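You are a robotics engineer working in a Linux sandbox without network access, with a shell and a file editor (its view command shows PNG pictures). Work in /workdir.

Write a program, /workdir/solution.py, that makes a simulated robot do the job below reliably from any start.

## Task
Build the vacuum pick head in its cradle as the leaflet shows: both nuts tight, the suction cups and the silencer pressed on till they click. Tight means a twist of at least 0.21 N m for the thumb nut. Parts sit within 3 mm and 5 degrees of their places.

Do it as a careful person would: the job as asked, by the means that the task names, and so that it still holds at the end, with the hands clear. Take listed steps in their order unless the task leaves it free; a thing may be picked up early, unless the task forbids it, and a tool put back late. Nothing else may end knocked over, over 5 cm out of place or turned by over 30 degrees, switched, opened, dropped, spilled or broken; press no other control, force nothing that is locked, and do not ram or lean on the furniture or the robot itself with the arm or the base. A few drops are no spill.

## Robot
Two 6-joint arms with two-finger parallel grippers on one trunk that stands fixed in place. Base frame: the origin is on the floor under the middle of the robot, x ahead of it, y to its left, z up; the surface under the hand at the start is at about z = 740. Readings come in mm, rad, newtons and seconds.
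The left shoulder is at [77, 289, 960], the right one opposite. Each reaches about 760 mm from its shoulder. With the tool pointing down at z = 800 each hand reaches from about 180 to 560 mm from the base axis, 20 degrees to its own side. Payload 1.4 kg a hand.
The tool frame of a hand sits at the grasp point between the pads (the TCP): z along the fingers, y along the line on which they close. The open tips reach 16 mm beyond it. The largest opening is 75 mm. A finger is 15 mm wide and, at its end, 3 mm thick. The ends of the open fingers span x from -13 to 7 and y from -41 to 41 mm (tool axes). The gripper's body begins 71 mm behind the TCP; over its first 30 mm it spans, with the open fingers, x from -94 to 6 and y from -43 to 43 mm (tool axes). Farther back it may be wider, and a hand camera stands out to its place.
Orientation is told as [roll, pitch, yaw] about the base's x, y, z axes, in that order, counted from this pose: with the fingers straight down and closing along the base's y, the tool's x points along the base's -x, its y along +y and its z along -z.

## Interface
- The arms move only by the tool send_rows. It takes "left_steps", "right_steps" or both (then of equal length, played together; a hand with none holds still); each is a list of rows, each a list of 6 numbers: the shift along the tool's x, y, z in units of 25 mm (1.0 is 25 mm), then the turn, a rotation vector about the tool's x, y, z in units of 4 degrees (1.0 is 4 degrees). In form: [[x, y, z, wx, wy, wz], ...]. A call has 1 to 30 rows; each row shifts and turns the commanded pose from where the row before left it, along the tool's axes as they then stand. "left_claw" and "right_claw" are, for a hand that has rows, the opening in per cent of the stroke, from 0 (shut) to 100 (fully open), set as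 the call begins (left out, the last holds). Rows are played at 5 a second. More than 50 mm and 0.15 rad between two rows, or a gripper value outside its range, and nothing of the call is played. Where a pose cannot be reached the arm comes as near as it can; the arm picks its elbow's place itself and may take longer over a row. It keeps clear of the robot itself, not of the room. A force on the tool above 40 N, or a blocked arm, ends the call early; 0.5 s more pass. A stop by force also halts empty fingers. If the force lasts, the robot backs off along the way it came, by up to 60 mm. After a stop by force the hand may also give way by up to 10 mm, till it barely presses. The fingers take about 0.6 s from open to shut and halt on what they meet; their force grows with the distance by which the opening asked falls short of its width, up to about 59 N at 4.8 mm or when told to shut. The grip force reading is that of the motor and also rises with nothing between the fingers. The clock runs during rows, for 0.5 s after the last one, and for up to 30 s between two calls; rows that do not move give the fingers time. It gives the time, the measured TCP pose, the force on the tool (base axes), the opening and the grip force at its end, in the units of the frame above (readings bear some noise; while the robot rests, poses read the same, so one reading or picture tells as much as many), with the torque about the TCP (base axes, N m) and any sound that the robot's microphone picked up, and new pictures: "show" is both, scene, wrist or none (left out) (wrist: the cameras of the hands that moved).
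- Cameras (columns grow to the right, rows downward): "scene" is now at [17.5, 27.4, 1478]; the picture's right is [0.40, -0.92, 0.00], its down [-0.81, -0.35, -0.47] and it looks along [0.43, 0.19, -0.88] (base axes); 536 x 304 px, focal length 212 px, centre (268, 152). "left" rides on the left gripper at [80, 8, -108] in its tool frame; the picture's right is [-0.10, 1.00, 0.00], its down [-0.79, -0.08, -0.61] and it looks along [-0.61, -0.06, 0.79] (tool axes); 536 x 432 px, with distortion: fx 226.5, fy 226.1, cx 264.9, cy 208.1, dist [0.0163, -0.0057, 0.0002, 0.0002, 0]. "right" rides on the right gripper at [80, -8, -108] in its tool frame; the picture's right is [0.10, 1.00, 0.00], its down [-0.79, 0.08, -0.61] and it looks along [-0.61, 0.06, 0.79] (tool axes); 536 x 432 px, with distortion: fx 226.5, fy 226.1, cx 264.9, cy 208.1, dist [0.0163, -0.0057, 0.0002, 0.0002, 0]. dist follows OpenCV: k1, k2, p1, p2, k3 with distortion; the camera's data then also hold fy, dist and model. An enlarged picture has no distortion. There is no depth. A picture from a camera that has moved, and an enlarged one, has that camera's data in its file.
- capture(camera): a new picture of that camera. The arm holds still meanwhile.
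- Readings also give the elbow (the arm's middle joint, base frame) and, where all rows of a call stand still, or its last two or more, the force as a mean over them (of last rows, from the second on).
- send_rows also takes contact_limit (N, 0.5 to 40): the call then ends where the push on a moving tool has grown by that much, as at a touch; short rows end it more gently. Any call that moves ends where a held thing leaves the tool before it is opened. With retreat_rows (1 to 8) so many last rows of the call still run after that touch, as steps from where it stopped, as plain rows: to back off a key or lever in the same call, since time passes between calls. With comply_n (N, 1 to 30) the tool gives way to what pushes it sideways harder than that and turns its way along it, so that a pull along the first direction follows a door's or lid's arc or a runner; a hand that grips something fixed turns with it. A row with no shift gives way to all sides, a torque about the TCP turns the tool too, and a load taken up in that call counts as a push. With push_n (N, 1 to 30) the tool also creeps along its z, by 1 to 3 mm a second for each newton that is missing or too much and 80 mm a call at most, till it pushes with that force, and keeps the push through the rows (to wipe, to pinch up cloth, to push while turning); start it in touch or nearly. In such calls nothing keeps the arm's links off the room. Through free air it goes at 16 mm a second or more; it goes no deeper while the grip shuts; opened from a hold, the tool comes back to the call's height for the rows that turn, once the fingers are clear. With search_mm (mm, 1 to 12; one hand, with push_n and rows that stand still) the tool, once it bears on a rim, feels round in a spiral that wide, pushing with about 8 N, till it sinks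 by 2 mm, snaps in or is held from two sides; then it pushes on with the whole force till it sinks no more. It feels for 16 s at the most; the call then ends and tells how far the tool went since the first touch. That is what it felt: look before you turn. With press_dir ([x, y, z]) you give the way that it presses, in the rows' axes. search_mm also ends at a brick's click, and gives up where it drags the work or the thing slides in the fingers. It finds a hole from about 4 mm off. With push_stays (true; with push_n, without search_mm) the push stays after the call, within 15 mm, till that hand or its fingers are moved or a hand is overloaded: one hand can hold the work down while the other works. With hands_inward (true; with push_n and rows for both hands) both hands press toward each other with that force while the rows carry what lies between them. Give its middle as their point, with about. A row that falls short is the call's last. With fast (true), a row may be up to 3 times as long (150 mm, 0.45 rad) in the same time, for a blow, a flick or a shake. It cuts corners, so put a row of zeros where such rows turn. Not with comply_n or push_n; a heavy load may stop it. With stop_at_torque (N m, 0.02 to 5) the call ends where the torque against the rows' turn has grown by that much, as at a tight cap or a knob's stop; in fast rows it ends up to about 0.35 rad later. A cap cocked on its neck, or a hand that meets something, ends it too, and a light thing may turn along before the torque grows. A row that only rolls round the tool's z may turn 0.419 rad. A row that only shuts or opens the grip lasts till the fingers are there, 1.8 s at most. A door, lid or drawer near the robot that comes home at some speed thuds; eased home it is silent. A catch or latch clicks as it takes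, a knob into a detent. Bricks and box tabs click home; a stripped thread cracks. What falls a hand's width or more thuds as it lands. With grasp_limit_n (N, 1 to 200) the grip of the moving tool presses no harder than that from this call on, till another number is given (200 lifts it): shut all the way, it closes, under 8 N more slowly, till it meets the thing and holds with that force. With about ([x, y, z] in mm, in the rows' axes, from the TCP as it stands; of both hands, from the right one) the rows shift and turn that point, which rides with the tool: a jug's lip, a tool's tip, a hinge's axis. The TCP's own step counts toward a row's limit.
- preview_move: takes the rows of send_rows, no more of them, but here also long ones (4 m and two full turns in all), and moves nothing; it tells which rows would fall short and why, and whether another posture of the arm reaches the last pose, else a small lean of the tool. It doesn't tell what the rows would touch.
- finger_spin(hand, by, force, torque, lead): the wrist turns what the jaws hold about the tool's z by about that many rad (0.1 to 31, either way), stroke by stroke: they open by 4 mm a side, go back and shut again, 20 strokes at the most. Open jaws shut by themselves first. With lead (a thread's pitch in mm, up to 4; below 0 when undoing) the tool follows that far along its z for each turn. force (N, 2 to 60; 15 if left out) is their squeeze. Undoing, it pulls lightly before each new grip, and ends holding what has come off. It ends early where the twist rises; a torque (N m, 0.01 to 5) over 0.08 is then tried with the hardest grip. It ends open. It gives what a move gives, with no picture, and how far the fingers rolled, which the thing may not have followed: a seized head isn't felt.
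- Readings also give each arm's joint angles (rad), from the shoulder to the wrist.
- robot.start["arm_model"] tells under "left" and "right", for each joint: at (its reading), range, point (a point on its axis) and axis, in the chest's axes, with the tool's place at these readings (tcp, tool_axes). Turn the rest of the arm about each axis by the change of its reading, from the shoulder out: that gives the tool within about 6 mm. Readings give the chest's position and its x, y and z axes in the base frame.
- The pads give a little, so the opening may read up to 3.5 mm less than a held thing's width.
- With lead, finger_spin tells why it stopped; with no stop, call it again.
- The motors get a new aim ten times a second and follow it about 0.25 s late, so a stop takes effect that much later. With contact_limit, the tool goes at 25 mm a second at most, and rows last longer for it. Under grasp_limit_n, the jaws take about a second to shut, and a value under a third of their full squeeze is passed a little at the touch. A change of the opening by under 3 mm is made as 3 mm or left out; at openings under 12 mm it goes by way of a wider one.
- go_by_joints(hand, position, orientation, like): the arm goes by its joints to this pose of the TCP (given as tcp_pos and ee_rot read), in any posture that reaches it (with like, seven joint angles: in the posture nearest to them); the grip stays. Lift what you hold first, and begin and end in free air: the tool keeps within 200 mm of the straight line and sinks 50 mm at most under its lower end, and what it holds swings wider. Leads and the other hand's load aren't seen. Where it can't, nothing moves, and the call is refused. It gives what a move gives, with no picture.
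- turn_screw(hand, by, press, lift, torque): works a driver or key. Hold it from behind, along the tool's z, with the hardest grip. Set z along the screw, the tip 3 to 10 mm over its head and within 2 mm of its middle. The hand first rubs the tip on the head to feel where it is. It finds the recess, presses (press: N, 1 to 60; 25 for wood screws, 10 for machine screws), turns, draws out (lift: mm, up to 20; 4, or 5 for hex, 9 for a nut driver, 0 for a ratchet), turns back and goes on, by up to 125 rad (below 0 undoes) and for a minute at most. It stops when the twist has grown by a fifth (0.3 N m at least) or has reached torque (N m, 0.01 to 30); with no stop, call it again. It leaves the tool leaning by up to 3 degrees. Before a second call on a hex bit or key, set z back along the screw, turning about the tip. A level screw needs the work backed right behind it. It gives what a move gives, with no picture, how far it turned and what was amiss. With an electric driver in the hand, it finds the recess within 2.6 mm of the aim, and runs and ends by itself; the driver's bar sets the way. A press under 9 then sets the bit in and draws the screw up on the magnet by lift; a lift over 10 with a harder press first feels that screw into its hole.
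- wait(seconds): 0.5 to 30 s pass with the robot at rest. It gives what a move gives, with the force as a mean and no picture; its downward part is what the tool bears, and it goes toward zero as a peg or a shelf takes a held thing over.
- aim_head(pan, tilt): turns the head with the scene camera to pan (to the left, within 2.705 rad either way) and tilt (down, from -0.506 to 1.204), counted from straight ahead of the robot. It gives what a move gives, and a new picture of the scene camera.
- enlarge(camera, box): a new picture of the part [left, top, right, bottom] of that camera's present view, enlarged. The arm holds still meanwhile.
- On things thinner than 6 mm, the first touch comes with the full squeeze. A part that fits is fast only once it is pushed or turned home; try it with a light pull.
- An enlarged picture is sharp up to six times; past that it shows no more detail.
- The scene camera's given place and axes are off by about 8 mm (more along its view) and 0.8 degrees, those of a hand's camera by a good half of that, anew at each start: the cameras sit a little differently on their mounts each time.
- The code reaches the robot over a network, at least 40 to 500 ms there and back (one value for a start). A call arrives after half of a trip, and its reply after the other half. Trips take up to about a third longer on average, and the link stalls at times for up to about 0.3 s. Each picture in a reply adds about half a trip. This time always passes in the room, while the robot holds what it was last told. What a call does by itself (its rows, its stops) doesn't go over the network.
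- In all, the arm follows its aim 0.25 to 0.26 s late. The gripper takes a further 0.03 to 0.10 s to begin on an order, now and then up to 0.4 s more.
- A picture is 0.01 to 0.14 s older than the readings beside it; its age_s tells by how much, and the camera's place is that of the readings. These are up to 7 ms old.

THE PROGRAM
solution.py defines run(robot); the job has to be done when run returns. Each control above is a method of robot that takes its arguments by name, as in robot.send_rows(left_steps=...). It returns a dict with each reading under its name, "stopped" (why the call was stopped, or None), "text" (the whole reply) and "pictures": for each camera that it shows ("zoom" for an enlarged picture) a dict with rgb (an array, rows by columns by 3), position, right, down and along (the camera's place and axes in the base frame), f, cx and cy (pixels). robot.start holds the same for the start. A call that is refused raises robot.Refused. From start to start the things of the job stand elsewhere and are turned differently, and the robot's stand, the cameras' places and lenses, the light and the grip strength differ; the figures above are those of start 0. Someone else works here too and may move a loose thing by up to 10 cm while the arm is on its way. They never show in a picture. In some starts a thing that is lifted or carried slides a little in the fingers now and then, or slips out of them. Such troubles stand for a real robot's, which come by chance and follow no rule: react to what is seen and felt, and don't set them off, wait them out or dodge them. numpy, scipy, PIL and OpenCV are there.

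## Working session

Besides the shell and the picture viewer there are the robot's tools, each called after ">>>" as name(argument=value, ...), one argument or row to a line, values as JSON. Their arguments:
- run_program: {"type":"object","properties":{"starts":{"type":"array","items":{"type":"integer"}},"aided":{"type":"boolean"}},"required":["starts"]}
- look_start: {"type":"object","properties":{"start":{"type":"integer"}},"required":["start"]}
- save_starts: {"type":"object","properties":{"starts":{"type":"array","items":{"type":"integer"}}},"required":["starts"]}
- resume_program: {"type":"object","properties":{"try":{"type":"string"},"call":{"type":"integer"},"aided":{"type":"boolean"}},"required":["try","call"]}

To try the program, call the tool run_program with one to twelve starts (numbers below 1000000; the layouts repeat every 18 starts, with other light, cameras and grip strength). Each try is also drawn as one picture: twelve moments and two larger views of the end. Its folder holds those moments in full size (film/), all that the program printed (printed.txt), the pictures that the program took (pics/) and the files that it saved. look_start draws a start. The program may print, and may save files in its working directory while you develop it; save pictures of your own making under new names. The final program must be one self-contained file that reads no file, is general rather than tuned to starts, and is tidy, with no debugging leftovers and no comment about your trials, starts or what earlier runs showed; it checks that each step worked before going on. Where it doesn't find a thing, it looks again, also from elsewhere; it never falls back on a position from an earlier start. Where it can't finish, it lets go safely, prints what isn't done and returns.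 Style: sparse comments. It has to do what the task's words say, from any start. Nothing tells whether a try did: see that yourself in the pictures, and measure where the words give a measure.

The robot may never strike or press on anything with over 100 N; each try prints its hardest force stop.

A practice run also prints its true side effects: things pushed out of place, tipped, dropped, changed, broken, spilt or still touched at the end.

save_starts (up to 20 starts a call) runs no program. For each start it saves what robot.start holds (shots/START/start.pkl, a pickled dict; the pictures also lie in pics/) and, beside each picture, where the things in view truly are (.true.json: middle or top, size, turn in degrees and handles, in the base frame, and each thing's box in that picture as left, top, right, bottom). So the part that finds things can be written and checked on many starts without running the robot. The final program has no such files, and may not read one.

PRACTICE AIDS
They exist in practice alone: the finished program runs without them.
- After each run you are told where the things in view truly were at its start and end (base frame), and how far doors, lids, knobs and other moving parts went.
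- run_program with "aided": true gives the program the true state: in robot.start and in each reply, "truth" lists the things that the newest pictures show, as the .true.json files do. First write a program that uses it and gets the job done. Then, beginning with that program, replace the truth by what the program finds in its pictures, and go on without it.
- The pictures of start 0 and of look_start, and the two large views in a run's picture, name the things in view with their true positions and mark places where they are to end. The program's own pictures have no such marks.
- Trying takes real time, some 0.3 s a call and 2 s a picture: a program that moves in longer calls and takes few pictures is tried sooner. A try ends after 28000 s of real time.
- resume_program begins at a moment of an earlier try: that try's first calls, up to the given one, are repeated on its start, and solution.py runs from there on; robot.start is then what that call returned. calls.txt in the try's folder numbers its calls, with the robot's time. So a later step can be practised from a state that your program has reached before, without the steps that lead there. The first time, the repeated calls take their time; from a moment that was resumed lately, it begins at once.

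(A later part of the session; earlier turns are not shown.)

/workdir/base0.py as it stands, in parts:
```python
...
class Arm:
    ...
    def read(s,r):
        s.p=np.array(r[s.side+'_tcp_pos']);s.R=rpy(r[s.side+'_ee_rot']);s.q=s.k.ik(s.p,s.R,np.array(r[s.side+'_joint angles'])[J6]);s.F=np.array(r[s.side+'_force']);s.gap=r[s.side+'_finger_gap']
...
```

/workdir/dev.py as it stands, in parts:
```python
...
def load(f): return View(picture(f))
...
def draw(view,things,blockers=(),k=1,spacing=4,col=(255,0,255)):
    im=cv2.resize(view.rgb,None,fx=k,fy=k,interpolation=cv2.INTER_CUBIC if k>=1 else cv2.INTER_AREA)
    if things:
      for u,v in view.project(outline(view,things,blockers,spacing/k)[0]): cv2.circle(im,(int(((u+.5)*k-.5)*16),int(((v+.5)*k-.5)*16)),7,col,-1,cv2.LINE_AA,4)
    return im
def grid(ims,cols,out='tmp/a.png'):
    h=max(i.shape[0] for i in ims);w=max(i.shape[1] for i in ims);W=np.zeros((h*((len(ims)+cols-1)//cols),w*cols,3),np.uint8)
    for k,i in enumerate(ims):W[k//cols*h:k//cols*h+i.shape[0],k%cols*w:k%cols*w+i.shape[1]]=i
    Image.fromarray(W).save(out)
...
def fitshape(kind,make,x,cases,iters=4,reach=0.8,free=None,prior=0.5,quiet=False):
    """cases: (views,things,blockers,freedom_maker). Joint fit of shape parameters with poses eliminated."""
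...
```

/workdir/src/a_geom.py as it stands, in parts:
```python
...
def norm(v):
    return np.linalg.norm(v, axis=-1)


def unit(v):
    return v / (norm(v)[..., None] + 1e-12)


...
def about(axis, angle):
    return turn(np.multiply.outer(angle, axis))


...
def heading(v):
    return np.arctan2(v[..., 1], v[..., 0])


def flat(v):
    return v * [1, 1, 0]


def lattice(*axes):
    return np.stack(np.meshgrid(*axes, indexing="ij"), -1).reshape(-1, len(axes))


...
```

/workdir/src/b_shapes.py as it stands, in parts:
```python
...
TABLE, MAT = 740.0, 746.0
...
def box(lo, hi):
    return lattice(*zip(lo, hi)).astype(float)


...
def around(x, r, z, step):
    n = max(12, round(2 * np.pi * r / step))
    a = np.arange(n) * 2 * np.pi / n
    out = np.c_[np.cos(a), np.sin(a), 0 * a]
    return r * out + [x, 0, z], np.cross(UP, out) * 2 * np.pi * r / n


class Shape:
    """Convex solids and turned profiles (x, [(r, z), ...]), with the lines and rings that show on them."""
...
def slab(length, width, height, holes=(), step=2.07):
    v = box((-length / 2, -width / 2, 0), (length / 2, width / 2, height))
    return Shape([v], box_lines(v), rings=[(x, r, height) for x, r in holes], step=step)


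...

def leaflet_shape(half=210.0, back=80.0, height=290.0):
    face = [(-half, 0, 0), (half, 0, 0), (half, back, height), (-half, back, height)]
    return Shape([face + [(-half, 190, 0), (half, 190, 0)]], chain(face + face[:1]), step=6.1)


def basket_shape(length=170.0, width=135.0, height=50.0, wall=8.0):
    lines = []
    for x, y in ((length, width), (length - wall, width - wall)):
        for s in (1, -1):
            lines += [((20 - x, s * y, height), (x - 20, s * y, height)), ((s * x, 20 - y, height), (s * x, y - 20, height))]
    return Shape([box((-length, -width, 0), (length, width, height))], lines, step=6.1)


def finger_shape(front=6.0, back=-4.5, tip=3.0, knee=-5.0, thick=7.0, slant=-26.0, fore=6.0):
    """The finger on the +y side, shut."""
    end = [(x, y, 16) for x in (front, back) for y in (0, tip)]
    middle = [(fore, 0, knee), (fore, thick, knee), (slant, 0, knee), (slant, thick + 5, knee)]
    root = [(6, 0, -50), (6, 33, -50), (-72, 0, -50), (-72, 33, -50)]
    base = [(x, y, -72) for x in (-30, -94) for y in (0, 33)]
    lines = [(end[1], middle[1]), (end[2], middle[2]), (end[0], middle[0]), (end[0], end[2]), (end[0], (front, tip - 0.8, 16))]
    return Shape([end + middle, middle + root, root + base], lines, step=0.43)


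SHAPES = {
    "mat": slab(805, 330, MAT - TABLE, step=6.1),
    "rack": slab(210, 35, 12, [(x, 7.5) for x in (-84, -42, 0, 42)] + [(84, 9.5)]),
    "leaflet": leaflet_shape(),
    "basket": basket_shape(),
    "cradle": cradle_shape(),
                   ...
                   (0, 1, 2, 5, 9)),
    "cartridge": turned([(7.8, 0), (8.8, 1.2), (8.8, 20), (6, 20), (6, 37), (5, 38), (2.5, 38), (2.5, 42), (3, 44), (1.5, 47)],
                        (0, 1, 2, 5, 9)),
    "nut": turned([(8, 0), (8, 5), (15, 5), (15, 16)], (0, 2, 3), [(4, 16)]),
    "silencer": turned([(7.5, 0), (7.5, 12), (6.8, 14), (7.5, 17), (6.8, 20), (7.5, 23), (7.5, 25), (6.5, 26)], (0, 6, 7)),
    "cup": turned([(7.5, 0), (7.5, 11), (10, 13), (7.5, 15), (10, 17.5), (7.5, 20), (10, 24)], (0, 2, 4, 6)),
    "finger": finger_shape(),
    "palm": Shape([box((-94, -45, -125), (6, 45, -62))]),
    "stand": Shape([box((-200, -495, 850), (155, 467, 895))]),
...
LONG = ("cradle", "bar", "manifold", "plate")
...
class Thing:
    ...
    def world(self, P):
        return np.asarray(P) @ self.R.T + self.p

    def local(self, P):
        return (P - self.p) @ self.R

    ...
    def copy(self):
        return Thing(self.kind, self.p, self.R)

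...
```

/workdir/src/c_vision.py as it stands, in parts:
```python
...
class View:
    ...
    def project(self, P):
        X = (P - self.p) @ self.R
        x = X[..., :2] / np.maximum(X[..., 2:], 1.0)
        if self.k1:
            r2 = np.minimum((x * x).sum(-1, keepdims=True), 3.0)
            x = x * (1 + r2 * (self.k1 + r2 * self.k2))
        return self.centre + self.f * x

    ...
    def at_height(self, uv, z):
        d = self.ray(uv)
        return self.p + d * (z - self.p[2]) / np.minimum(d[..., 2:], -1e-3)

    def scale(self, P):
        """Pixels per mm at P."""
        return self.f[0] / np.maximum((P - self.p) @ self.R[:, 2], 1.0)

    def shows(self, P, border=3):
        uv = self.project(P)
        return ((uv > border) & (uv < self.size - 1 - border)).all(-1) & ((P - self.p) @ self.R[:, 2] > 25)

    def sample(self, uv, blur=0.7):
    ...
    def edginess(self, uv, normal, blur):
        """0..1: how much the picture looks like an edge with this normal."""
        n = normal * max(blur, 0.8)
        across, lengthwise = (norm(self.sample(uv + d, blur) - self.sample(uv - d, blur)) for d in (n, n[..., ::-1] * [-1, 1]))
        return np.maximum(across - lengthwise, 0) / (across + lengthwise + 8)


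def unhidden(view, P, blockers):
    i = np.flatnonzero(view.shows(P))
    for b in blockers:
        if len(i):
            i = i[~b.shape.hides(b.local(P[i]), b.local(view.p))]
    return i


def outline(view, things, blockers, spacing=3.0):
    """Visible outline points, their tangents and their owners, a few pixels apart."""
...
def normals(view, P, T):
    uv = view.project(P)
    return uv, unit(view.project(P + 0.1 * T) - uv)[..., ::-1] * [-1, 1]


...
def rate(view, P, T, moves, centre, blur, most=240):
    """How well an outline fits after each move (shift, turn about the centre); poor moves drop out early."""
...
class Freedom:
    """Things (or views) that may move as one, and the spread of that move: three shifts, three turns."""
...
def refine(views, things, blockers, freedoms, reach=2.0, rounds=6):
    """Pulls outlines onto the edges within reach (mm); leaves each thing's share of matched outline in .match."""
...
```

View /workdir/tmp/a.png

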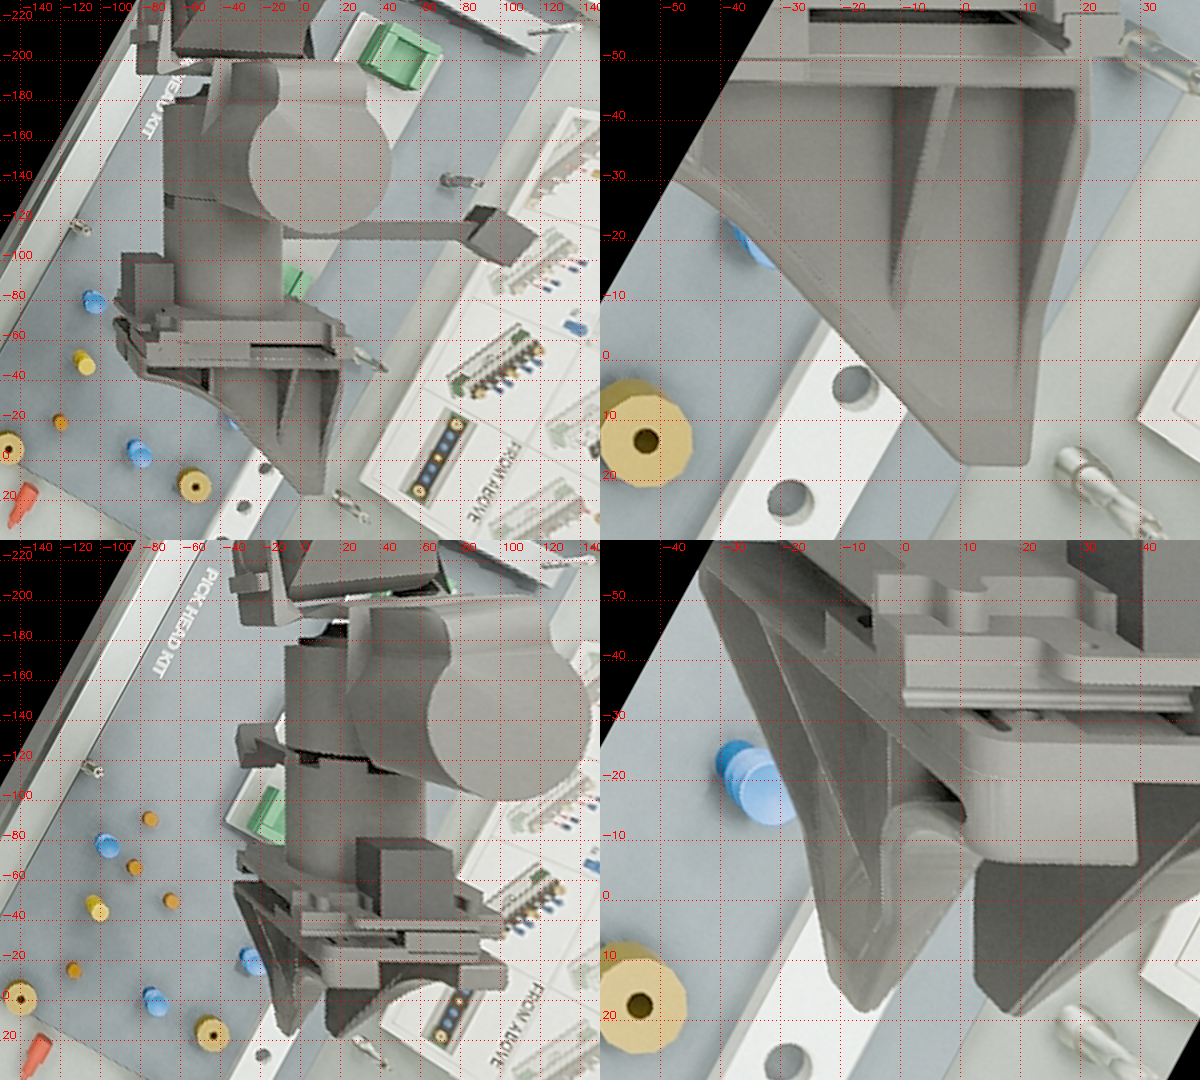

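```bash
cd /workdir && python3 - <<'E'
import re
s=open('src/b_shapes.py').read()
a=s.index('def finger_shape');b=s.index('SHAPES = {')
s=s[:a]+'''def finger_shape():
    """The finger on the +y side, shut."""
    end = [(x, y, 16) for x in (6.0, -5.2) for y in (0, 2.9)]
    knee = [(x, y, -10) for x in (7.4, -26.5) for y in (0, 6.8)]
    root = [(x, y, -35) for x in (7.4, -55) for y in (0, 24)]
    slide = [(x, y, z) for x in (7.4, -94) for y in (0, 33) for z in (-44, -72)]
    lines = [(end[1], knee[1]), (end[2], knee[2]), (end[0], knee[0]), (end[0], end[2]), (end[0], (6.0, 2.1, 16))]
    return Shape([end + knee, knee + root, root + slide], lines, step=0.43)


'''+s[b:]
s=s.replace('''    "palm": Shape([box((-94, -45, -125), (6, 45, -62))]),''','''    "palm": Shape([box((-96, -52, -105), (8, 52, -50)), box((-105, -60, -200), (17, 60, -105))]),
    "camera": Shape([box((70, -26, -132), (112, 26, -90)), box((0, -16, -122), (80, 16, -106))]),''')
open('src/b_shapes.py','w').write(s)
E
cat > src/d_find.py <<'E'


# ---------------------------------------------------------------- finding things

FIXED = 1e-6
HUES = {"cartridge": (-15, 14, 0.5), "filter": (17, 40, 0.45), "nut": (28, 60, 0.16), "silencer": (38, 62, 0.35),
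        "cup": (198, 228, 0.4), "cradle": (105, 165, 0.2)}


def on_plane(thing, shift, twist):
    return Freedom([thing], thing.p, [shift, shift, FIXED, FIXED, FIXED, twist])


def stitch(wide, tiles, lo, hi, scale=1.3):
    """One view straight down, put together from a picture and enlarged parts of it."""
    size = (np.subtract(hi, lo) * scale).astype(int)
    picture = dict(rgb=np.zeros((*size, 3)), position=wide.p, right=-EY, down=-EX, along=-UP, f=scale * (wide.p[2] - MAT),
                   cx=(hi[1] - wide.p[1]) * scale, cy=(hi[0] - wide.p[0]) * scale)
    view = View(picture)
    P = view.at_height(lattice(*map(np.arange, size))[:, ::-1], MAT).reshape(*size, 3)
    base = cv2.remap(wide.rgb, wide.project(P).astype(np.float32), None, cv2.INTER_LINEAR, borderMode=cv2.BORDER_REPLICATE)
    view.rgb = base.copy()
    for tile in tiles:
        inside = tile.shows(P, 1)
        if inside.any():
            part = cv2.remap(tile.rgb, tile.project(P).astype(np.float32), None, cv2.INTER_LINEAR)[inside]
            view.rgb[inside] = np.clip(part * (base[inside].mean(0) / part.mean(0)), 0, 255)
    return view


def coloured(view, kind):
    """Mask of the pixels that have this part's colour."""
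    rgb = cv2.GaussianBlur(view.rgb, (0, 0), 1.0).astype(np.float32) + 1
    some = rgb[::5, ::5].reshape(-1, 3)
    grey = some[(some.min(1) > 0.72 * some.max(1)) & (some[:, 1] > 90)]
    if len(grey) > 50:
        grey = grey[grey[:, 1] >= np.median(grey[:, 1])]
        rgb /= np.median(grey / grey[:, 1:2], 0).clip(0.88, 1.14)
    h, s, v = cv2.split(cv2.cvtColor(rgb, cv2.COLOR_RGB2HSV))
    low, high, saturation = HUES[kind]
    return ((h - low) % 360 < high - low) & (s > saturation) & (v > 35)


def mask_at(mask, uv):
    u, v = np.moveaxis(uv.round().astype(int), -1, 0)
    return mask[v.clip(0, mask.shape[0] - 1), u.clip(0, mask.shape[1] - 1)]


def colour_share(view, mask, thing, blockers):
    z = np.linspace(0.15, 0.9, 6) * thing.height
    r = 0.7 * np.interp(z, *thing.shape.lathes[0][1].T[::-1])
    P = thing.world(np.vstack([around(0, *ring, 9)[0] for ring in zip(r, z)]))
    P = P[unhidden(view, P, [b for b in blockers if b is not thing])]
    return mask_at(mask, view.project(P)).sum() / max(len(P), 20)


def straight_edges(view):
    grey = cv2.cvtColor(view.rgb, cv2.COLOR_RGB2GRAY)
    found = cv2.createLineSegmentDetector(quant=1.2).detect(grey)[0]
    return np.zeros((0, 2, 2)) if found is None else found.reshape(-1, 2, 2)


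def find_long(view, segments, kind, z, blockers, allowed=lambda thing: True):
    """Lays a long edge of the shape on each straight edge of the picture and keeps the best fit."""
    shape = SHAPES[kind]
    edge = np.array([0, shape.lo[1], 0.0 if kind == "leaflet" else 10.0 if kind == "cradle" else
                     shape.solids[0][:, 2].max()])
    if kind == "bar":
        edge[1] = shape.solids[0][:, 1].min()
    ends = view.at_height(segments, z + edge[2])
    found = []
    for a, b in ends[(norm(ends[:, 1] - ends[:, 0]) > max(60, 0.35 * shape.hi[0]))]:
        slack = shape.hi[0] + 12 - norm(b - a) / 2
        if slack < 0:
            continue
        for d in (unit(b - a), unit(a - b)):
            R = about(UP, heading(d))
            thing = Thing(kind, (a + b) / 2 - R @ edge, R)
            P, T, _ = outline(view, [thing], [], 6)
            if len(P) > 20:
                shifts = np.arange(-slack, slack + 1, 2.0)[:, None] * d
                score = rate(view, P, T, np.c_[shifts, 0 * shifts], thing.p, 1.5 * view.scale(thing.p))
                thing.p += shifts[score.argmax()]
                if allowed(thing):
                    found.append((score.max(), thing))
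    best = [t for _, t in sorted(found, key=lambda f: -f[0])[:5]]
    for t in best:
        refine([view], [t], blockers, [Freedom([t], t.p, [8, 8, 6, 0.01, 0.01, 0.05])], 4, 4)
    return max(best, key=lambda t: fit_of(view, t, blockers), default=None)


def fit_of(view, thing, blockers):
    P, T, _ = outline(view, [thing], blockers, 2)
    return view.edginess(*normals(view, P, T), 0.3 * view.scale(thing.p)).sum() / (len(P) + 8) if len(P) else 0.0
E
cat > t10.py <<'E'
from dev import *
def mosaic(s):
    d=glob.glob(f'runs/0[01][09]_start{s}')[0]+'/pics/'
    sc=sorted(glob.glob(d+'*_scene.png'))[-1];n=int(sc.split('/')[-1][:3]);w=load(sc)
    return w,stitch(w,[load(d+f'{n+k:03d}_zoom') for k in range(1,10)],(170,-560),(900,720))
if __name__=='__main__':
  out={}
  for s in range(18,36):
    t0=time.time();w,v=mosaic(s);seg=straight_edges(v);B=[Thing('stand',[0,0,0])];txt=''
    for kind,z in(('cradle',MAT),('plate',755),('manifold',MAT),('bar',MAT),('rack',MAT),('mat',TABLE),('leaflet',TABLE),('basket',TABLE)):
        def ok(t):
            if kind in('plate','manifold'):
                c=v.sample(v.project(t.world(lattice([-97,-57,-19,19,57,97],[-12,12],[t.height])))).mean()
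                return c<85 if kind=='plate' else c>110
            if kind in('bar','rack'):return all(norm(flat(b.p-t.p))>35 for b in B)
            if kind=='leaflet':return t.R[0,1]>0.8 and t.p[0]>B[-1].p[0]+165
            if kind=='basket':
                c=v.sample(v.project(t.world(lattice([-100,0,100],[-90,0,90],[30]))));return (c[:,2]>1.4*c[:,0]).mean()>0.6
            return True
        t=find_long(v,seg,kind,z,B,ok)
        if t is None:txt+=f' {kind} NONE';continue
        txt+=f' {kind[:3]} {t.p.round().astype(int).tolist()} {fit_of(v,t,B):.2f}';B.append(t)
    print(s%18,txt,round(time.time()-t0,1));v.blurred={};out[s]=(w,v,B)
  pickle.dump(out,open('tmp/surv.pkl','wb'))
  grid([draw(out[s][1],out[s][2],k=.55,spacing=2) for s in (18,19,28,32)],2)
E
python3 t10.py
```

```text
0  cra [146, 93, 746] 0.85 pla [165, -311, 755] 0.75 man [399, 484, 740] 0.73 bar [400, 409, 738] 0.70 rac [503, -84, 742] 0.71 mat [27, -64, 740] 0.82 lea [598, 220, 735] 0.61 bas [571, -334, 741] 0.40 10.4
1  cra [434, 66, 747] 0.65 pla [448, 450, 754] 0.68 man [421, 379, 747] 0.76 bar [451, 301, 743] 0.68 rac [559, -191, 752] 0.69 mat [83, 101, 739] 0.78 lea [650, 133, 742] 0.66 bas [641, -443, 739] 0.48 10.1
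2  cra [146, 246, 748] 0.83 pla [165, -138, 755] 0.80 man [167, 361, 745] 0.80 bar [397, 463, 739] 0.71 rac [503, -29, 736] 0.69 mat [29, 265, 739] 0.78 lea [601, 243, 730] 0.61 bas [551, -281, 745] 0.43 10.5
3  cra [489, 98, 743] 0.64 pla [471, 452, 754] 0.68 man [472, 379, 743] 0.75 bar [425, 306, 738] 0.71 rac [573, -187, 745] 0.71 mat [101, 111, 737] 0.76 lea [669, 82, 740] 0.67 bas [643, -434, 740] 0.46 9.2
4  cra [421, 184, 750] 0.69 pla [402, 539, 756] 0.65 man [403, 466, 746] 0.75 bar [406, 394, 740] 0.69 rac [507, -102, 759] 0.73 mat [35, 96, 740] 0.83 lea [609, 210, 739] 0.60 bas [593, -378, 735] 0.42 10.5
5  cra [483, 200, 738] 0.70 pla [504, 550, 751] 0.66 man [504, 475, 742] 0.76 bar [508, 404, 736] 0.70 rac [607, -92, 750] 0.70 mat [500, 192, 742] 0.73 lea [699, 182, 739] 0.67 bas [653, -342, 742] 0.37 8.7
6  cra [476, 113, 740] 0.67 pla [452, 468, 749] 0.66 man [454, 394, 739] 0.75 bar [458, 321, 733] 0.68 rac [568, -170, 742] 0.69 mat [122, 112, 741] 0.68 lea [653, 149, 740] 0.64 bas [645, -414, 735] 0.46 8.5
7  cra [135, 506, 746] 0.58 pla [173, -320, 755] 0.73 man [342, 541, 768] 0.75 bar [348, 479, 749] 0.61 rac [162, 549, 746] 0.58 mat [31, -126, 739] 0.75 lea [566, 265, 737] 0.60 bas [554, -301, 739] 0.37 8.1
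8  cra [418, 135, 745] 0.57 pla [398, 491, 746] 0.65 man [398, 415, 739] 0.77 bar [399, 341, 738] 0.71 rac [506, -150, 751] 0.69 mat [31, 105, 739] 0.81 lea [599, 115, 744] 0.62 bas [585, -424, 739] 0.49 9.8
9  cra [145, -349, 752] 0.81 pla [167, -361, 757] 0.81 man [357, 528, 733] 0.76 bar [357, 454, 732] 0.71 rac [173, -408, 746] 0.76 mat [169, 242, 737] 0.43 lea [804, 377, 738] 0.48 bas [543, -300, 731] 0.47 8.0
10  cra [151, 379, 744] 0.78 pla [396, 546, 755] 0.67 man [472, 472, 746] 0.72 bar [399, 398, 745] 0.70 rac [510, -94, 759] 0.66 mat [34, 234, 740] 0.81 lea [606, 187, 743] 0.60 bas [602, -369, 734] 0.42 8.3
11  cra [505, 166, 717] 0.53 pla [504, 494, 739] 0.54 man [513, 428, 717] 0.75 bar [514, 354, 714] 0.69 rac [613, -139, 722] 0.71 mat [134, 353, 740] 0.77 lea [690, 164, 741] 0.62 bas [651, -399, 740] 0.40 7.9
12  cra [143, 275, 746] 0.85 pla [386, 514, 763] 0.69 man [508, 443, 753] 0.76 bar [389, 366, 751] 0.70 rac [501, -125, 759] 0.70 mat [26, 87, 740] 0.78 lea [602, 119, 742] 0.64 bas [584, -398, 742] 0.48 10.6
13  cra [149, -412, 745] 0.62 pla [464, 498, 760] 0.63 man [477, 604, 746] 0.71 bar [467, 351, 745] 0.67 rac [567, -143, 758] 0.65 mat [97, 111, 736] 0.77 lea [673, 96, 739] 0.69 bas [648, -420, 741] 0.46 9.9
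14  cra [142, -364, 745] 0.71 pla [162, -385, 756] 0.73 man [308, 422, 756] 0.73 bar [361, 344, 750] 0.68 rac [411, -145, 759] 0.67 mat [28, -19, 741] 0.71 lea [511, 211, 738] 0.62 bas [488, -423, 737] 0.49 10.9
15  cra [320, 101, 747] 0.67 pla [163, -311, 755] 0.78 man [295, 379, 753] 0.76 bar [298, 307, 747] 0.71 rac [169, -401, 746] 0.71 mat [300, 95, 737] 0.65 lea [499, 121, 747] 0.60 bas [488, -433, 734] 0.51 11.7
16  cra [247, 221, 738] 0.70 pla [291, 560, 757] 0.67 man [291, 486, 746] 0.75 bar [292, 412, 741] 0.73 rac [400, -81, 740] 0.71 mat [291, 202, 734] 0.54 lea [485, 158, 738] 0.59 bas [456, -332, 742] 0.43 11.5
17  cra [372, 151, 744] 0.67 pla [355, 504, 761] 0.63 man [355, 432, 748] 0.75 bar [355, 358, 744] 0.71 rac [457, -135, 743] 0.73 mat [22, 115, 741] 0.67 lea [550, 100, 744] 0.60 bas [526, -406, 737] 0.47 10.3
```

View /workdir/tmp/a.png

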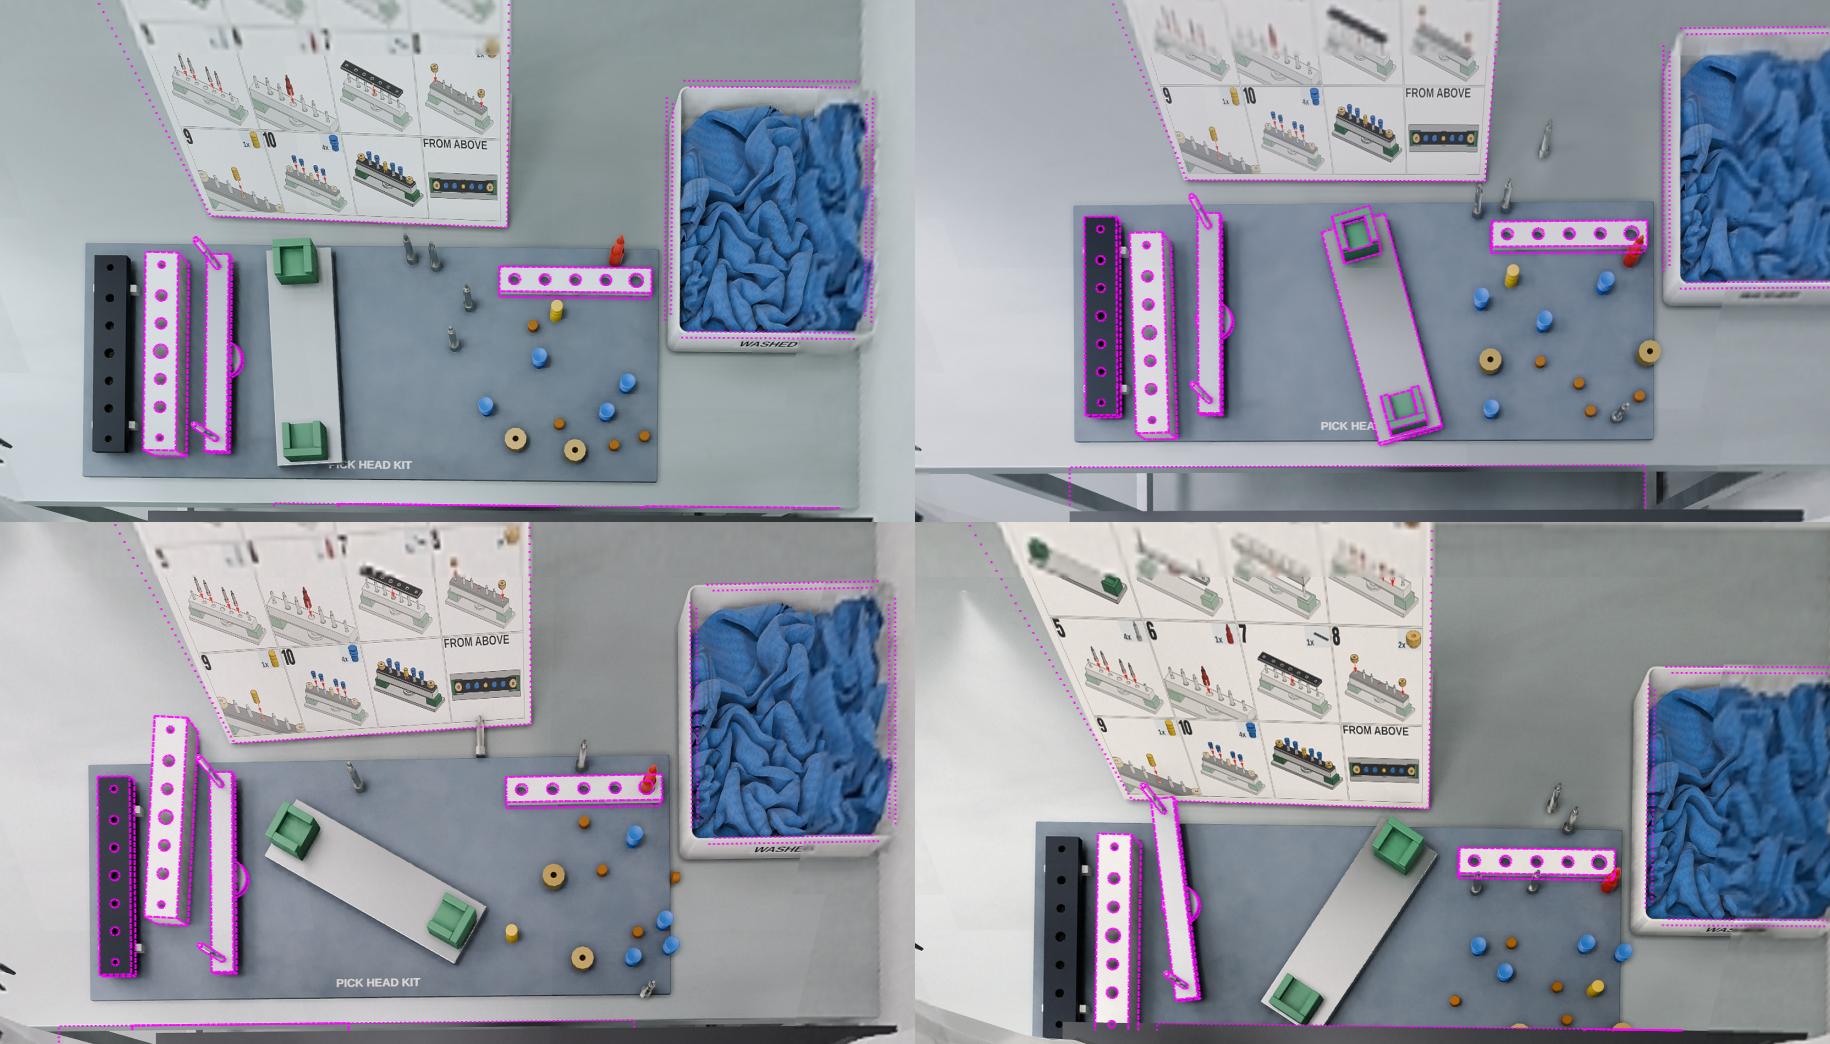

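```bash
cd /workdir && python3 - <<'E'
s=open('src/d_find.py').read()
a=s.index('def find_long');b=s.index('def fit_of')
s=s[:a]+'''def share_in_view(view, thing, blockers):
    P = thing.world(thing.shape.marks[0][::5])
    return len(unhidden(view, P, [b for b in blockers if b is not thing])) / len(P)


def plausible(view, thing, others):
    """Whether a long thing has the right colour and a place of its own."""
    kind = thing.kind
    if kind == "leaflet":
        return thing.R[0, 1] > 0.7 and view.sample(view.project(thing.world(lattice([-150, 0, 150], [0], [-25])))).std(0).max() < 25
    reach = 0.8 * thing.shape.hi[0]
    if kind == "basket":
        c = view.sample(view.project(thing.world(lattice([-reach, 0, reach], [-70, 0, 70], [45]))))
        return (c[:, 2] > 1.4 * c[:, 0]).mean() > 0.6
    if kind == "mat":
        return sum((np.abs(thing.local(t.p)) < thing.shape.hi)[:2].all() for t in others if t.kind in LONG + ("rack",)) > 1
    if kind == "cradle":
        c = view.sample(view.project(thing.world(lattice([-130, -110, 110, 130], [-12, 12], [33]))))
        return (c[:, 1] > 1.15 * c[:, 0]).mean() > 0.45
    P = thing.world(lattice(np.array([-0.9, -0.53, -0.18, 0.18, 0.53, 0.9]) * reach, [-10, 10], [thing.shape.solids[0][:, 2].max()]))
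    if len(unhidden(view, P - 12 * unit(view.p - P), [t for t in others if t.kind != "mat"])) < 7:
        return False
    light = np.median(view.sample(view.project(P)))
    return light < 85 if kind == "plate" else light > 95


def find_long(view, segments, kind, others, floor=0.0):
    """Lays a long edge of the shape on each straight edge of the picture and keeps the best fit."""
    shape = SHAPES[kind]
    z = {"plate": MAT + 9, "mat": TABLE, "leaflet": TABLE, "basket": TABLE}.get(kind, MAT) + floor
    edge = np.array([0, shape.solids[0][:, 1].min(), 0 if kind == "leaflet" else shape.solids[0][:, 2].max()])
    ends = view.at_height(segments, z + edge[2])
    lengths = norm(ends[:, 1] - ends[:, 0])
    blockers = [t for t in others if t.kind != "mat"]
    found = []
    for a, b in ends[(lengths > max(70, 0.35 * shape.hi[0])) & (lengths < 2.12 * shape.hi[0])]:
        slack = 1.07 * shape.hi[0] - norm(b - a) / 2
        for d in (unit(b - a), unit(a - b)):
            R = about(UP, heading(d))
            thing = Thing(kind, (a + b) / 2 - R @ edge, R)
            P, T, _ = outline(view, [thing], [], 6)
            if len(P) > 20:
                shifts = np.arange(-slack, slack + 1, 2.0)[:, None] * d
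                score = rate(view, P, T, np.c_[shifts, 0 * shifts], thing.p, 1.5 * view.scale(thing.p))
                thing.p += shifts[score.argmax()]
                found.append((score.max(), thing))
    best = []
    for _, t in sorted(found, key=lambda f: -f[0]):
        if len(best) < 5 and plausible(view, t, others) and share_in_view(view, t, blockers) > (0.6 if kind in LONG else 0.45):
            refine([view], [t], blockers, [Freedom([t], t.p, [8, 8, 6, 0.01, 0.01, 0.05])], 4, 4)
            best.append((fit_of(view, t, blockers) * share_in_view(view, t, blockers) ** 0.5, t))
    score, thing = max(best, key=lambda f: f[0], default=(0, None))
    return thing if score > (0.4 if kind in LONG + ("rack",) else 0.2) else None


'''+s[b:]
open('src/d_find.py','w').write(s)
s=open('src/b_shapes.py').read()
s=s.replace('length=170.0, width=135.0, height=50.0, wall=8.0','length=165.0, width=130.0, height=60.0, wall=4.0').replace('back=80.0','back=100.0')
open('src/b_shapes.py','w').write(s)
s=open('t10.py').read()
s=s[:s.index("        def ok(t)")].replace("for kind,z in(('cradle',MAT),('plate',755),('manifold',MAT),('bar',MAT),('rack',MAT),('mat',TABLE),('leaflet',TABLE),('basket',TABLE)):","for kind in('manifold','plate','cradle','bar','rack','mat','leaflet','basket'):")+'''        t=find_long(v,seg,kind,B)
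        if t is None:txt+=f' {kind} NONE';continue
        if kind=='manifold':
            d=(MAT-t.p[2])*w.R[:,2]/w.R[2,2];v.p=v.p+d;w.p=w.p+d;t.p+=d
        txt+=f' {kind[:3]} {t.p.round().astype(int).tolist()} {fit_of(v,t,B):.2f}';B.append(t)
    print(s%18,txt.replace(', ',','),round(time.time()-t0,1));v.blurred={};out[s]=(w,v,B)
  pickle.dump(out,open('tmp/surv.pkl','wb'))
  grid([draw(out[s][1],out[s][2],k=.55,spacing=2) for s in (18,25,27,32)],2)
'''
open('t10.py','w').write(s)
E
python3 t10.py
```

```text
0  man [396,484,746] 0.73 pla [396,558,756] 0.65 cra [398,295,741] 0.70 bar [397,410,743] 0.70 rac [500,-84,749] 0.71 mat [396,194,735] 0.73 lea [597,221,739] 0.61 bas [570,-348,735] 0.45 8.8
1  man [421,379,746] 0.76 pla [449,450,754] 0.68 cra [434,66,746] 0.65 bar [451,301,742] 0.68 rac [560,-191,752] 0.69 mat [450,81,741] 0.69 lea [651,133,741] 0.67 bas [638,-435,737] 0.54 9.6
2  man [395,540,746] 0.56 pla [394,613,757] 0.66 cra [416,259,739] 0.66 bar [394,463,746] 0.71 rac [499,-29,743] 0.69 mat [394,250,734] 0.71 lea [603,244,729] 0.63 bas [552,-278,743] 0.43 9.2
3  man [470,379,746] 0.75 pla [470,452,757] 0.68 cra [487,98,746] 0.64 bar [424,306,741] 0.71 rac [572,-187,748] 0.71 mat [465,99,742] 0.72 lea [671,80,738] 0.69 bas [635,-451,740] 0.54 7.8
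4  man [403,466,746] 0.75 pla [402,539,756] 0.65 cra [421,184,750] 0.69 bar [405,393,742] 0.69 rac [507,-102,759] 0.73 mat [402,176,741] 0.73 lea [608,210,740] 0.61 bas [582,-352,741] 0.48 8.6
5  man [502,475,746] 0.76 pla [503,550,755] 0.66 cra [482,200,741] 0.70 bar [506,404,739] 0.70 rac [606,-92,754] 0.70 mat [503,186,737] 0.73 lea [698,182,741] 0.68 bas [650,-339,734] 0.43 7.2
6  man [450,394,746] 0.75 pla [449,469,756] 0.66 cra [473,113,747] 0.67 bar [456,322,738] 0.68 rac [566,-170,747] 0.69 mat [452,113,742] 0.72 lea [656,148,739] 0.65 bas [636,-409,739] 0.56 7.9
7  man [353,541,746] 0.75 pla [352,615,755] 0.67 cra [334,243,744] 0.62 bar [354,466,746] 0.70 rac [471,-24,755] 0.67 mat [361,252,738] 0.53 lea [560,263,737] 0.61 bas [549,-288,739] 0.46 7.5
8  man [394,415,746] 0.77 pla [395,491,753] 0.65 cra [416,136,746] 0.63 bar [395,342,744] 0.71 rac [502,-150,758] 0.69 mat [393,135,747] 0.72 lea [602,114,743] 0.62 bas [582,-418,740] 0.52 9.6
9  man [350,528,746] 0.76 pla [350,603,754] 0.65 cra [374,250,742] 0.68 bar [351,454,744] 0.71 rac [458,-39,754] 0.68 mat [351,244,740] 0.48 lea [554,346,738] 0.50 bas [528,-300,744] 0.50 7.7
10  man [472,472,746] 0.72 pla [397,546,755] 0.67 cra [393,192,745] 0.66 bar [400,398,744] 0.70 rac [510,-94,758] 0.66 mat [402,183,740] 0.71 lea [606,187,743] 0.61 bas [590,-339,740] 0.44 8.9
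11  man [498,428,746] 0.75 pla [500,503,754] 0.64 cra [490,168,742] 0.61 bar [503,357,737] 0.68 rac [599,-139,749] 0.71 mat [493,147,742] 0.72 lea [706,162,736] 0.68 bas [669,-403,737] 0.48 9.1
12  man [512,443,746] 0.76 pla [390,514,756] 0.69 cra [412,159,749] 0.69 bar [393,366,744] 0.70 rac [505,-125,752] 0.70 mat [395,151,737] 0.70 lea [600,120,742] 0.65 bas [579,-370,739] 0.45 11.0
13  man [477,604,746] 0.71 pla [464,498,760] 0.63 cra [482,143,752] 0.60 bar [467,351,746] 0.68 rac [567,-143,758] 0.65 mat [465,135,738] 0.73 lea [672,95,740] 0.69 bas [640,-410,742] 0.48 9.2
14  man [313,422,746] 0.73 pla [314,497,755] 0.64 cra [331,110,742] 0.64 bar [366,344,741] 0.68 rac [416,-145,749] 0.68 mat [308,132,740] 0.58 lea [508,211,740] 0.61 bas [488,-388,731] 0.51 9.0
15  man [299,379,746] 0.76 pla [299,454,755] 0.67 cra [323,100,741] 0.67 bar [302,306,740] 0.71 rac [414,-184,744] 0.70 mat [298,98,741] 0.70 lea [500,121,743] 0.60 bas [477,-417,741] 0.50 9.2
16  man [291,486,746] 0.75 pla [291,560,757] 0.67 cra [247,221,738] 0.70 bar [292,412,741] 0.73 rac [400,-81,740] 0.71 mat [286,206,741] 0.66 lea [484,158,739] 0.60 bas [456,-322,739] 0.43 10.4
17  man [356,432,746] 0.75 pla [356,504,759] 0.63 cra [373,151,742] 0.67 bar [356,357,742] 0.70 rac [459,-135,741] 0.73 mat [350,151,739] 0.62 lea [550,100,743] 0.61 bas [515,-395,739] 0.50 9.5
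```

View /workdir/tmp/a.png

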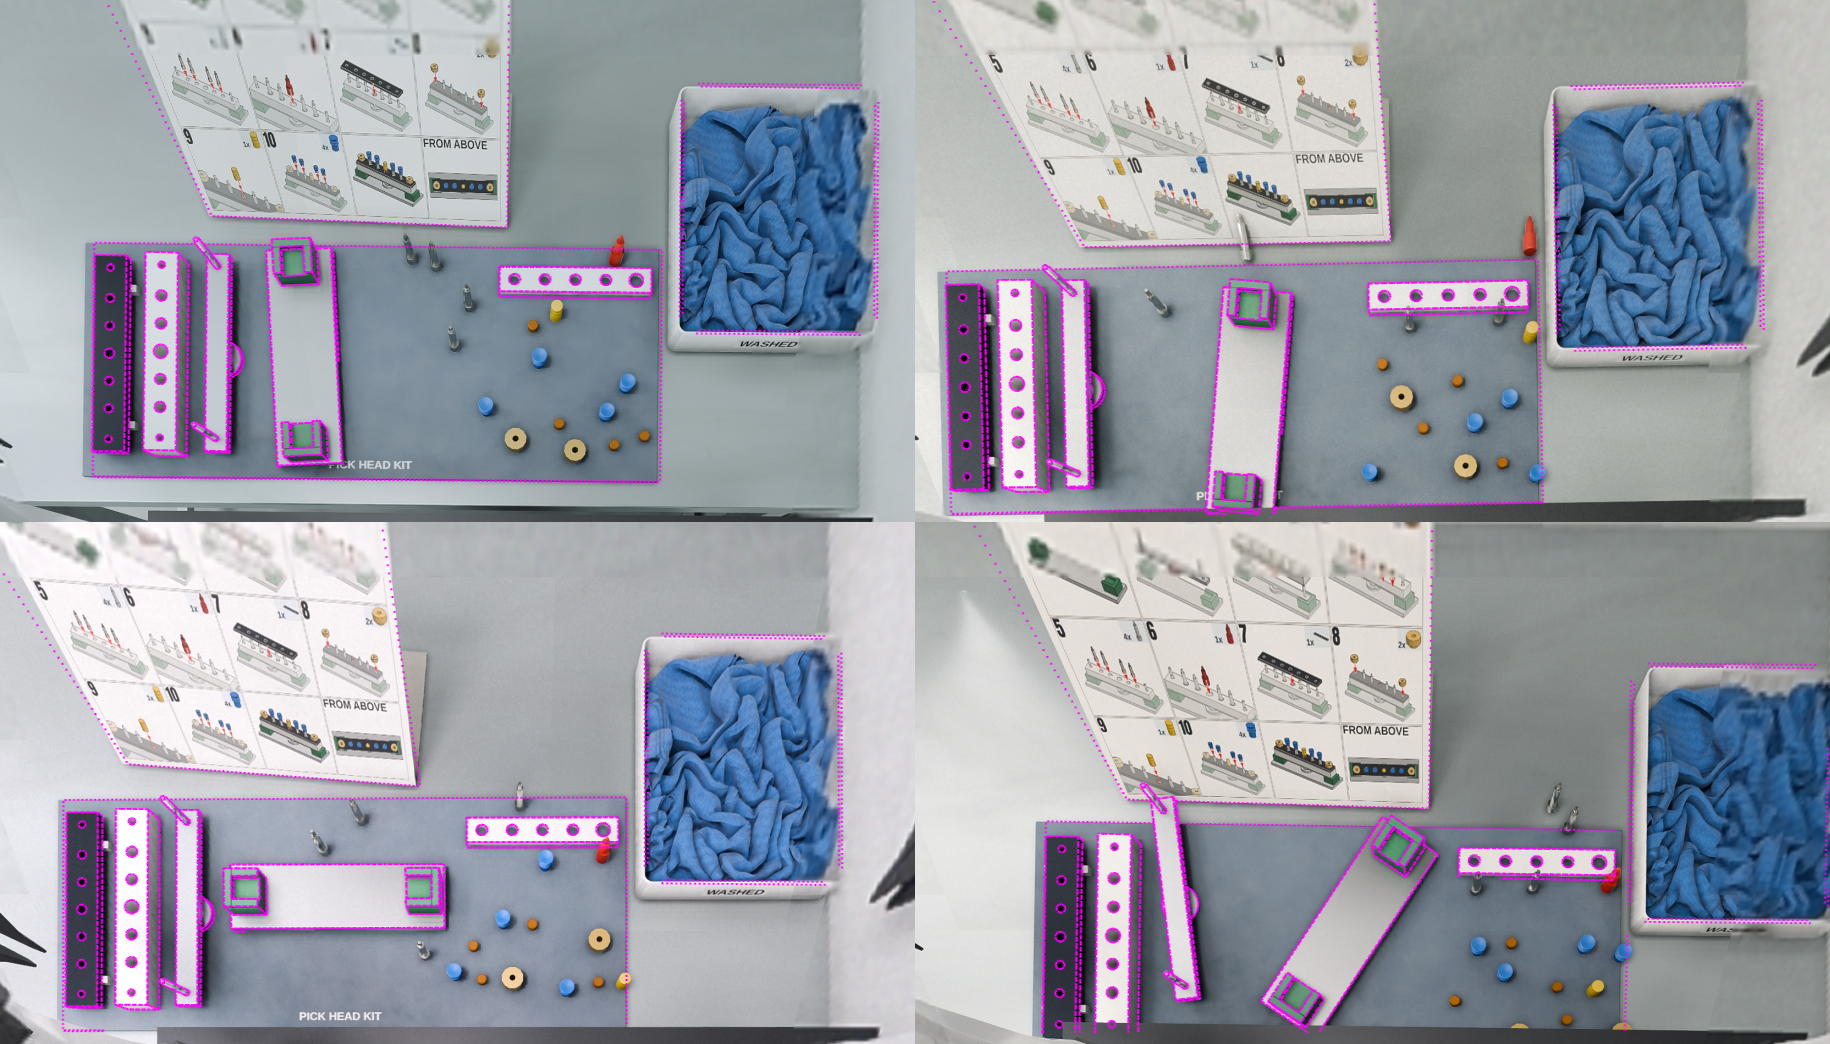

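```bash
cd /workdir && python3 - <<'E'
s=open('src/b_shapes.py').read()
a=s.index('def basket_shape');b=s.index('def finger_shape')
s=s[:a]+'''def basket_shape(x=160.0, y=125.0, height=65.0):
    lines = []
    for z in (0, height):
        for s in (1, -1):
            lines += [((20 - x, s * y, z), (x - 20, s * y, z)), ((s * x, 20 - y, z), (s * x, y - 20, z))]
    return Shape([box((-x, -y, 0), (x, y, height))], lines, step=6.1)


'''+s[b:]
s=s.replace('slab(805, 330','slab(818, 330').replace('back=100.0, height=290.0','back=125.0, height=270.0')
open('src/b_shapes.py','w').write(s)
E
cat > t11.py <<'E'
from dev import *
import __main__
D=pickle.load(open('tmp/surv.pkl','rb'));Z={'plate':755,'mat':740,'leaflet':740,'basket':740}
cases=[]
for s in (18,19,21,22,23,24,26,29):
    w,v,B=D[s];T=B[1:]
    for t in B:t.shape=SHAPES[t.kind]
    seg=straight_edges(v)
    for k in (-1,-2,-3):T[k]=find_long(v,seg,T[k].kind,B[:6])
    for t in T:
        t.p=v.at_height(v.project(t.p),Z.get(t.kind,746));t.R=about(UP,heading(t.R[:,0]))
    fr=lambda T=T,v=v,w=w:[Freedom([v,w],[400,150,746],[FIXED,FIXED,20,.02,.02,FIXED])]+[on_plane(t,10,.05) for t in T]
    refine([v],T,B[:1],fr(),4,5)
    cases.append(([v,w],T,B[:1],fr))
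for r in (6,2):
  m=fitshape('mat',lambda x:slab(*x,6,step=6.1),[818,330] if r==6 else m,cases,2,r,prior=.01)
  l=fitshape('leaflet',lambda x:leaflet_shape(*x),[210,125,270] if r==6 else l,cases,3,r*2,prior=.01)
  b=fitshape('basket',lambda x:basket_shape(*x),[160,125,65] if r==6 else b,cases,3,r,prior=.01)
  k=fitshape('rack',lambda x:slab(*x[:3],[(x[3]+x[4]*i,x[5]) for i in range(4)]+[(x[6],x[7])]),[210,35,12,-84,42,7.5,84,9.5] if r==6 else k,cases,2,2,prior=.05)
grid([draw(c[0][0],c[1],k=.55,spacing=2) for c in cases[:2]]+[draw(c[0][1],c[1][-3:],k=1.7,spacing=2) for c in cases[:2]],2)
E
time python3 t11.py
```

```text
mat [814.68, 329.33] sd [0.09 0.03] match [0.78 0.81]
leaflet [212.08, 148.17, 256.9] sd [0.04 0.38 0.28] match [0.76 0.78]
basket [161.2, 127.23, 57.21] sd [0.04 0.05 0.07] match [0.8  0.82]
rack [211.05, 34.07, 13.23, -85.56, 42.68, 7.44, 84.93, 9.29] sd [0.07 0.03 0.06 0.07 0.03 0.03 0.09 0.05] match [0.83 0.84]
mat [813.06, 328.95] sd [0.08 0.03] match [0.84 0.85]
leaflet [212.09, 148.07, 256.53] sd [0.04 0.41 0.3 ] match [0.83 0.85]
basket [161.17, 127.37, 57.63] sd [0.05 0.06 0.08] match [0.83 0.85]
rack [211.03, 34.03, 13.43, -85.6, 42.71, 7.45, 85.2, 9.4] sd [0.07 0.03 0.05 0.06 0.03 0.02 0.07 0.04] match [0.83 0.85]
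real	0m44.163s
user	1m2.337s
sys	0m0.443s
```

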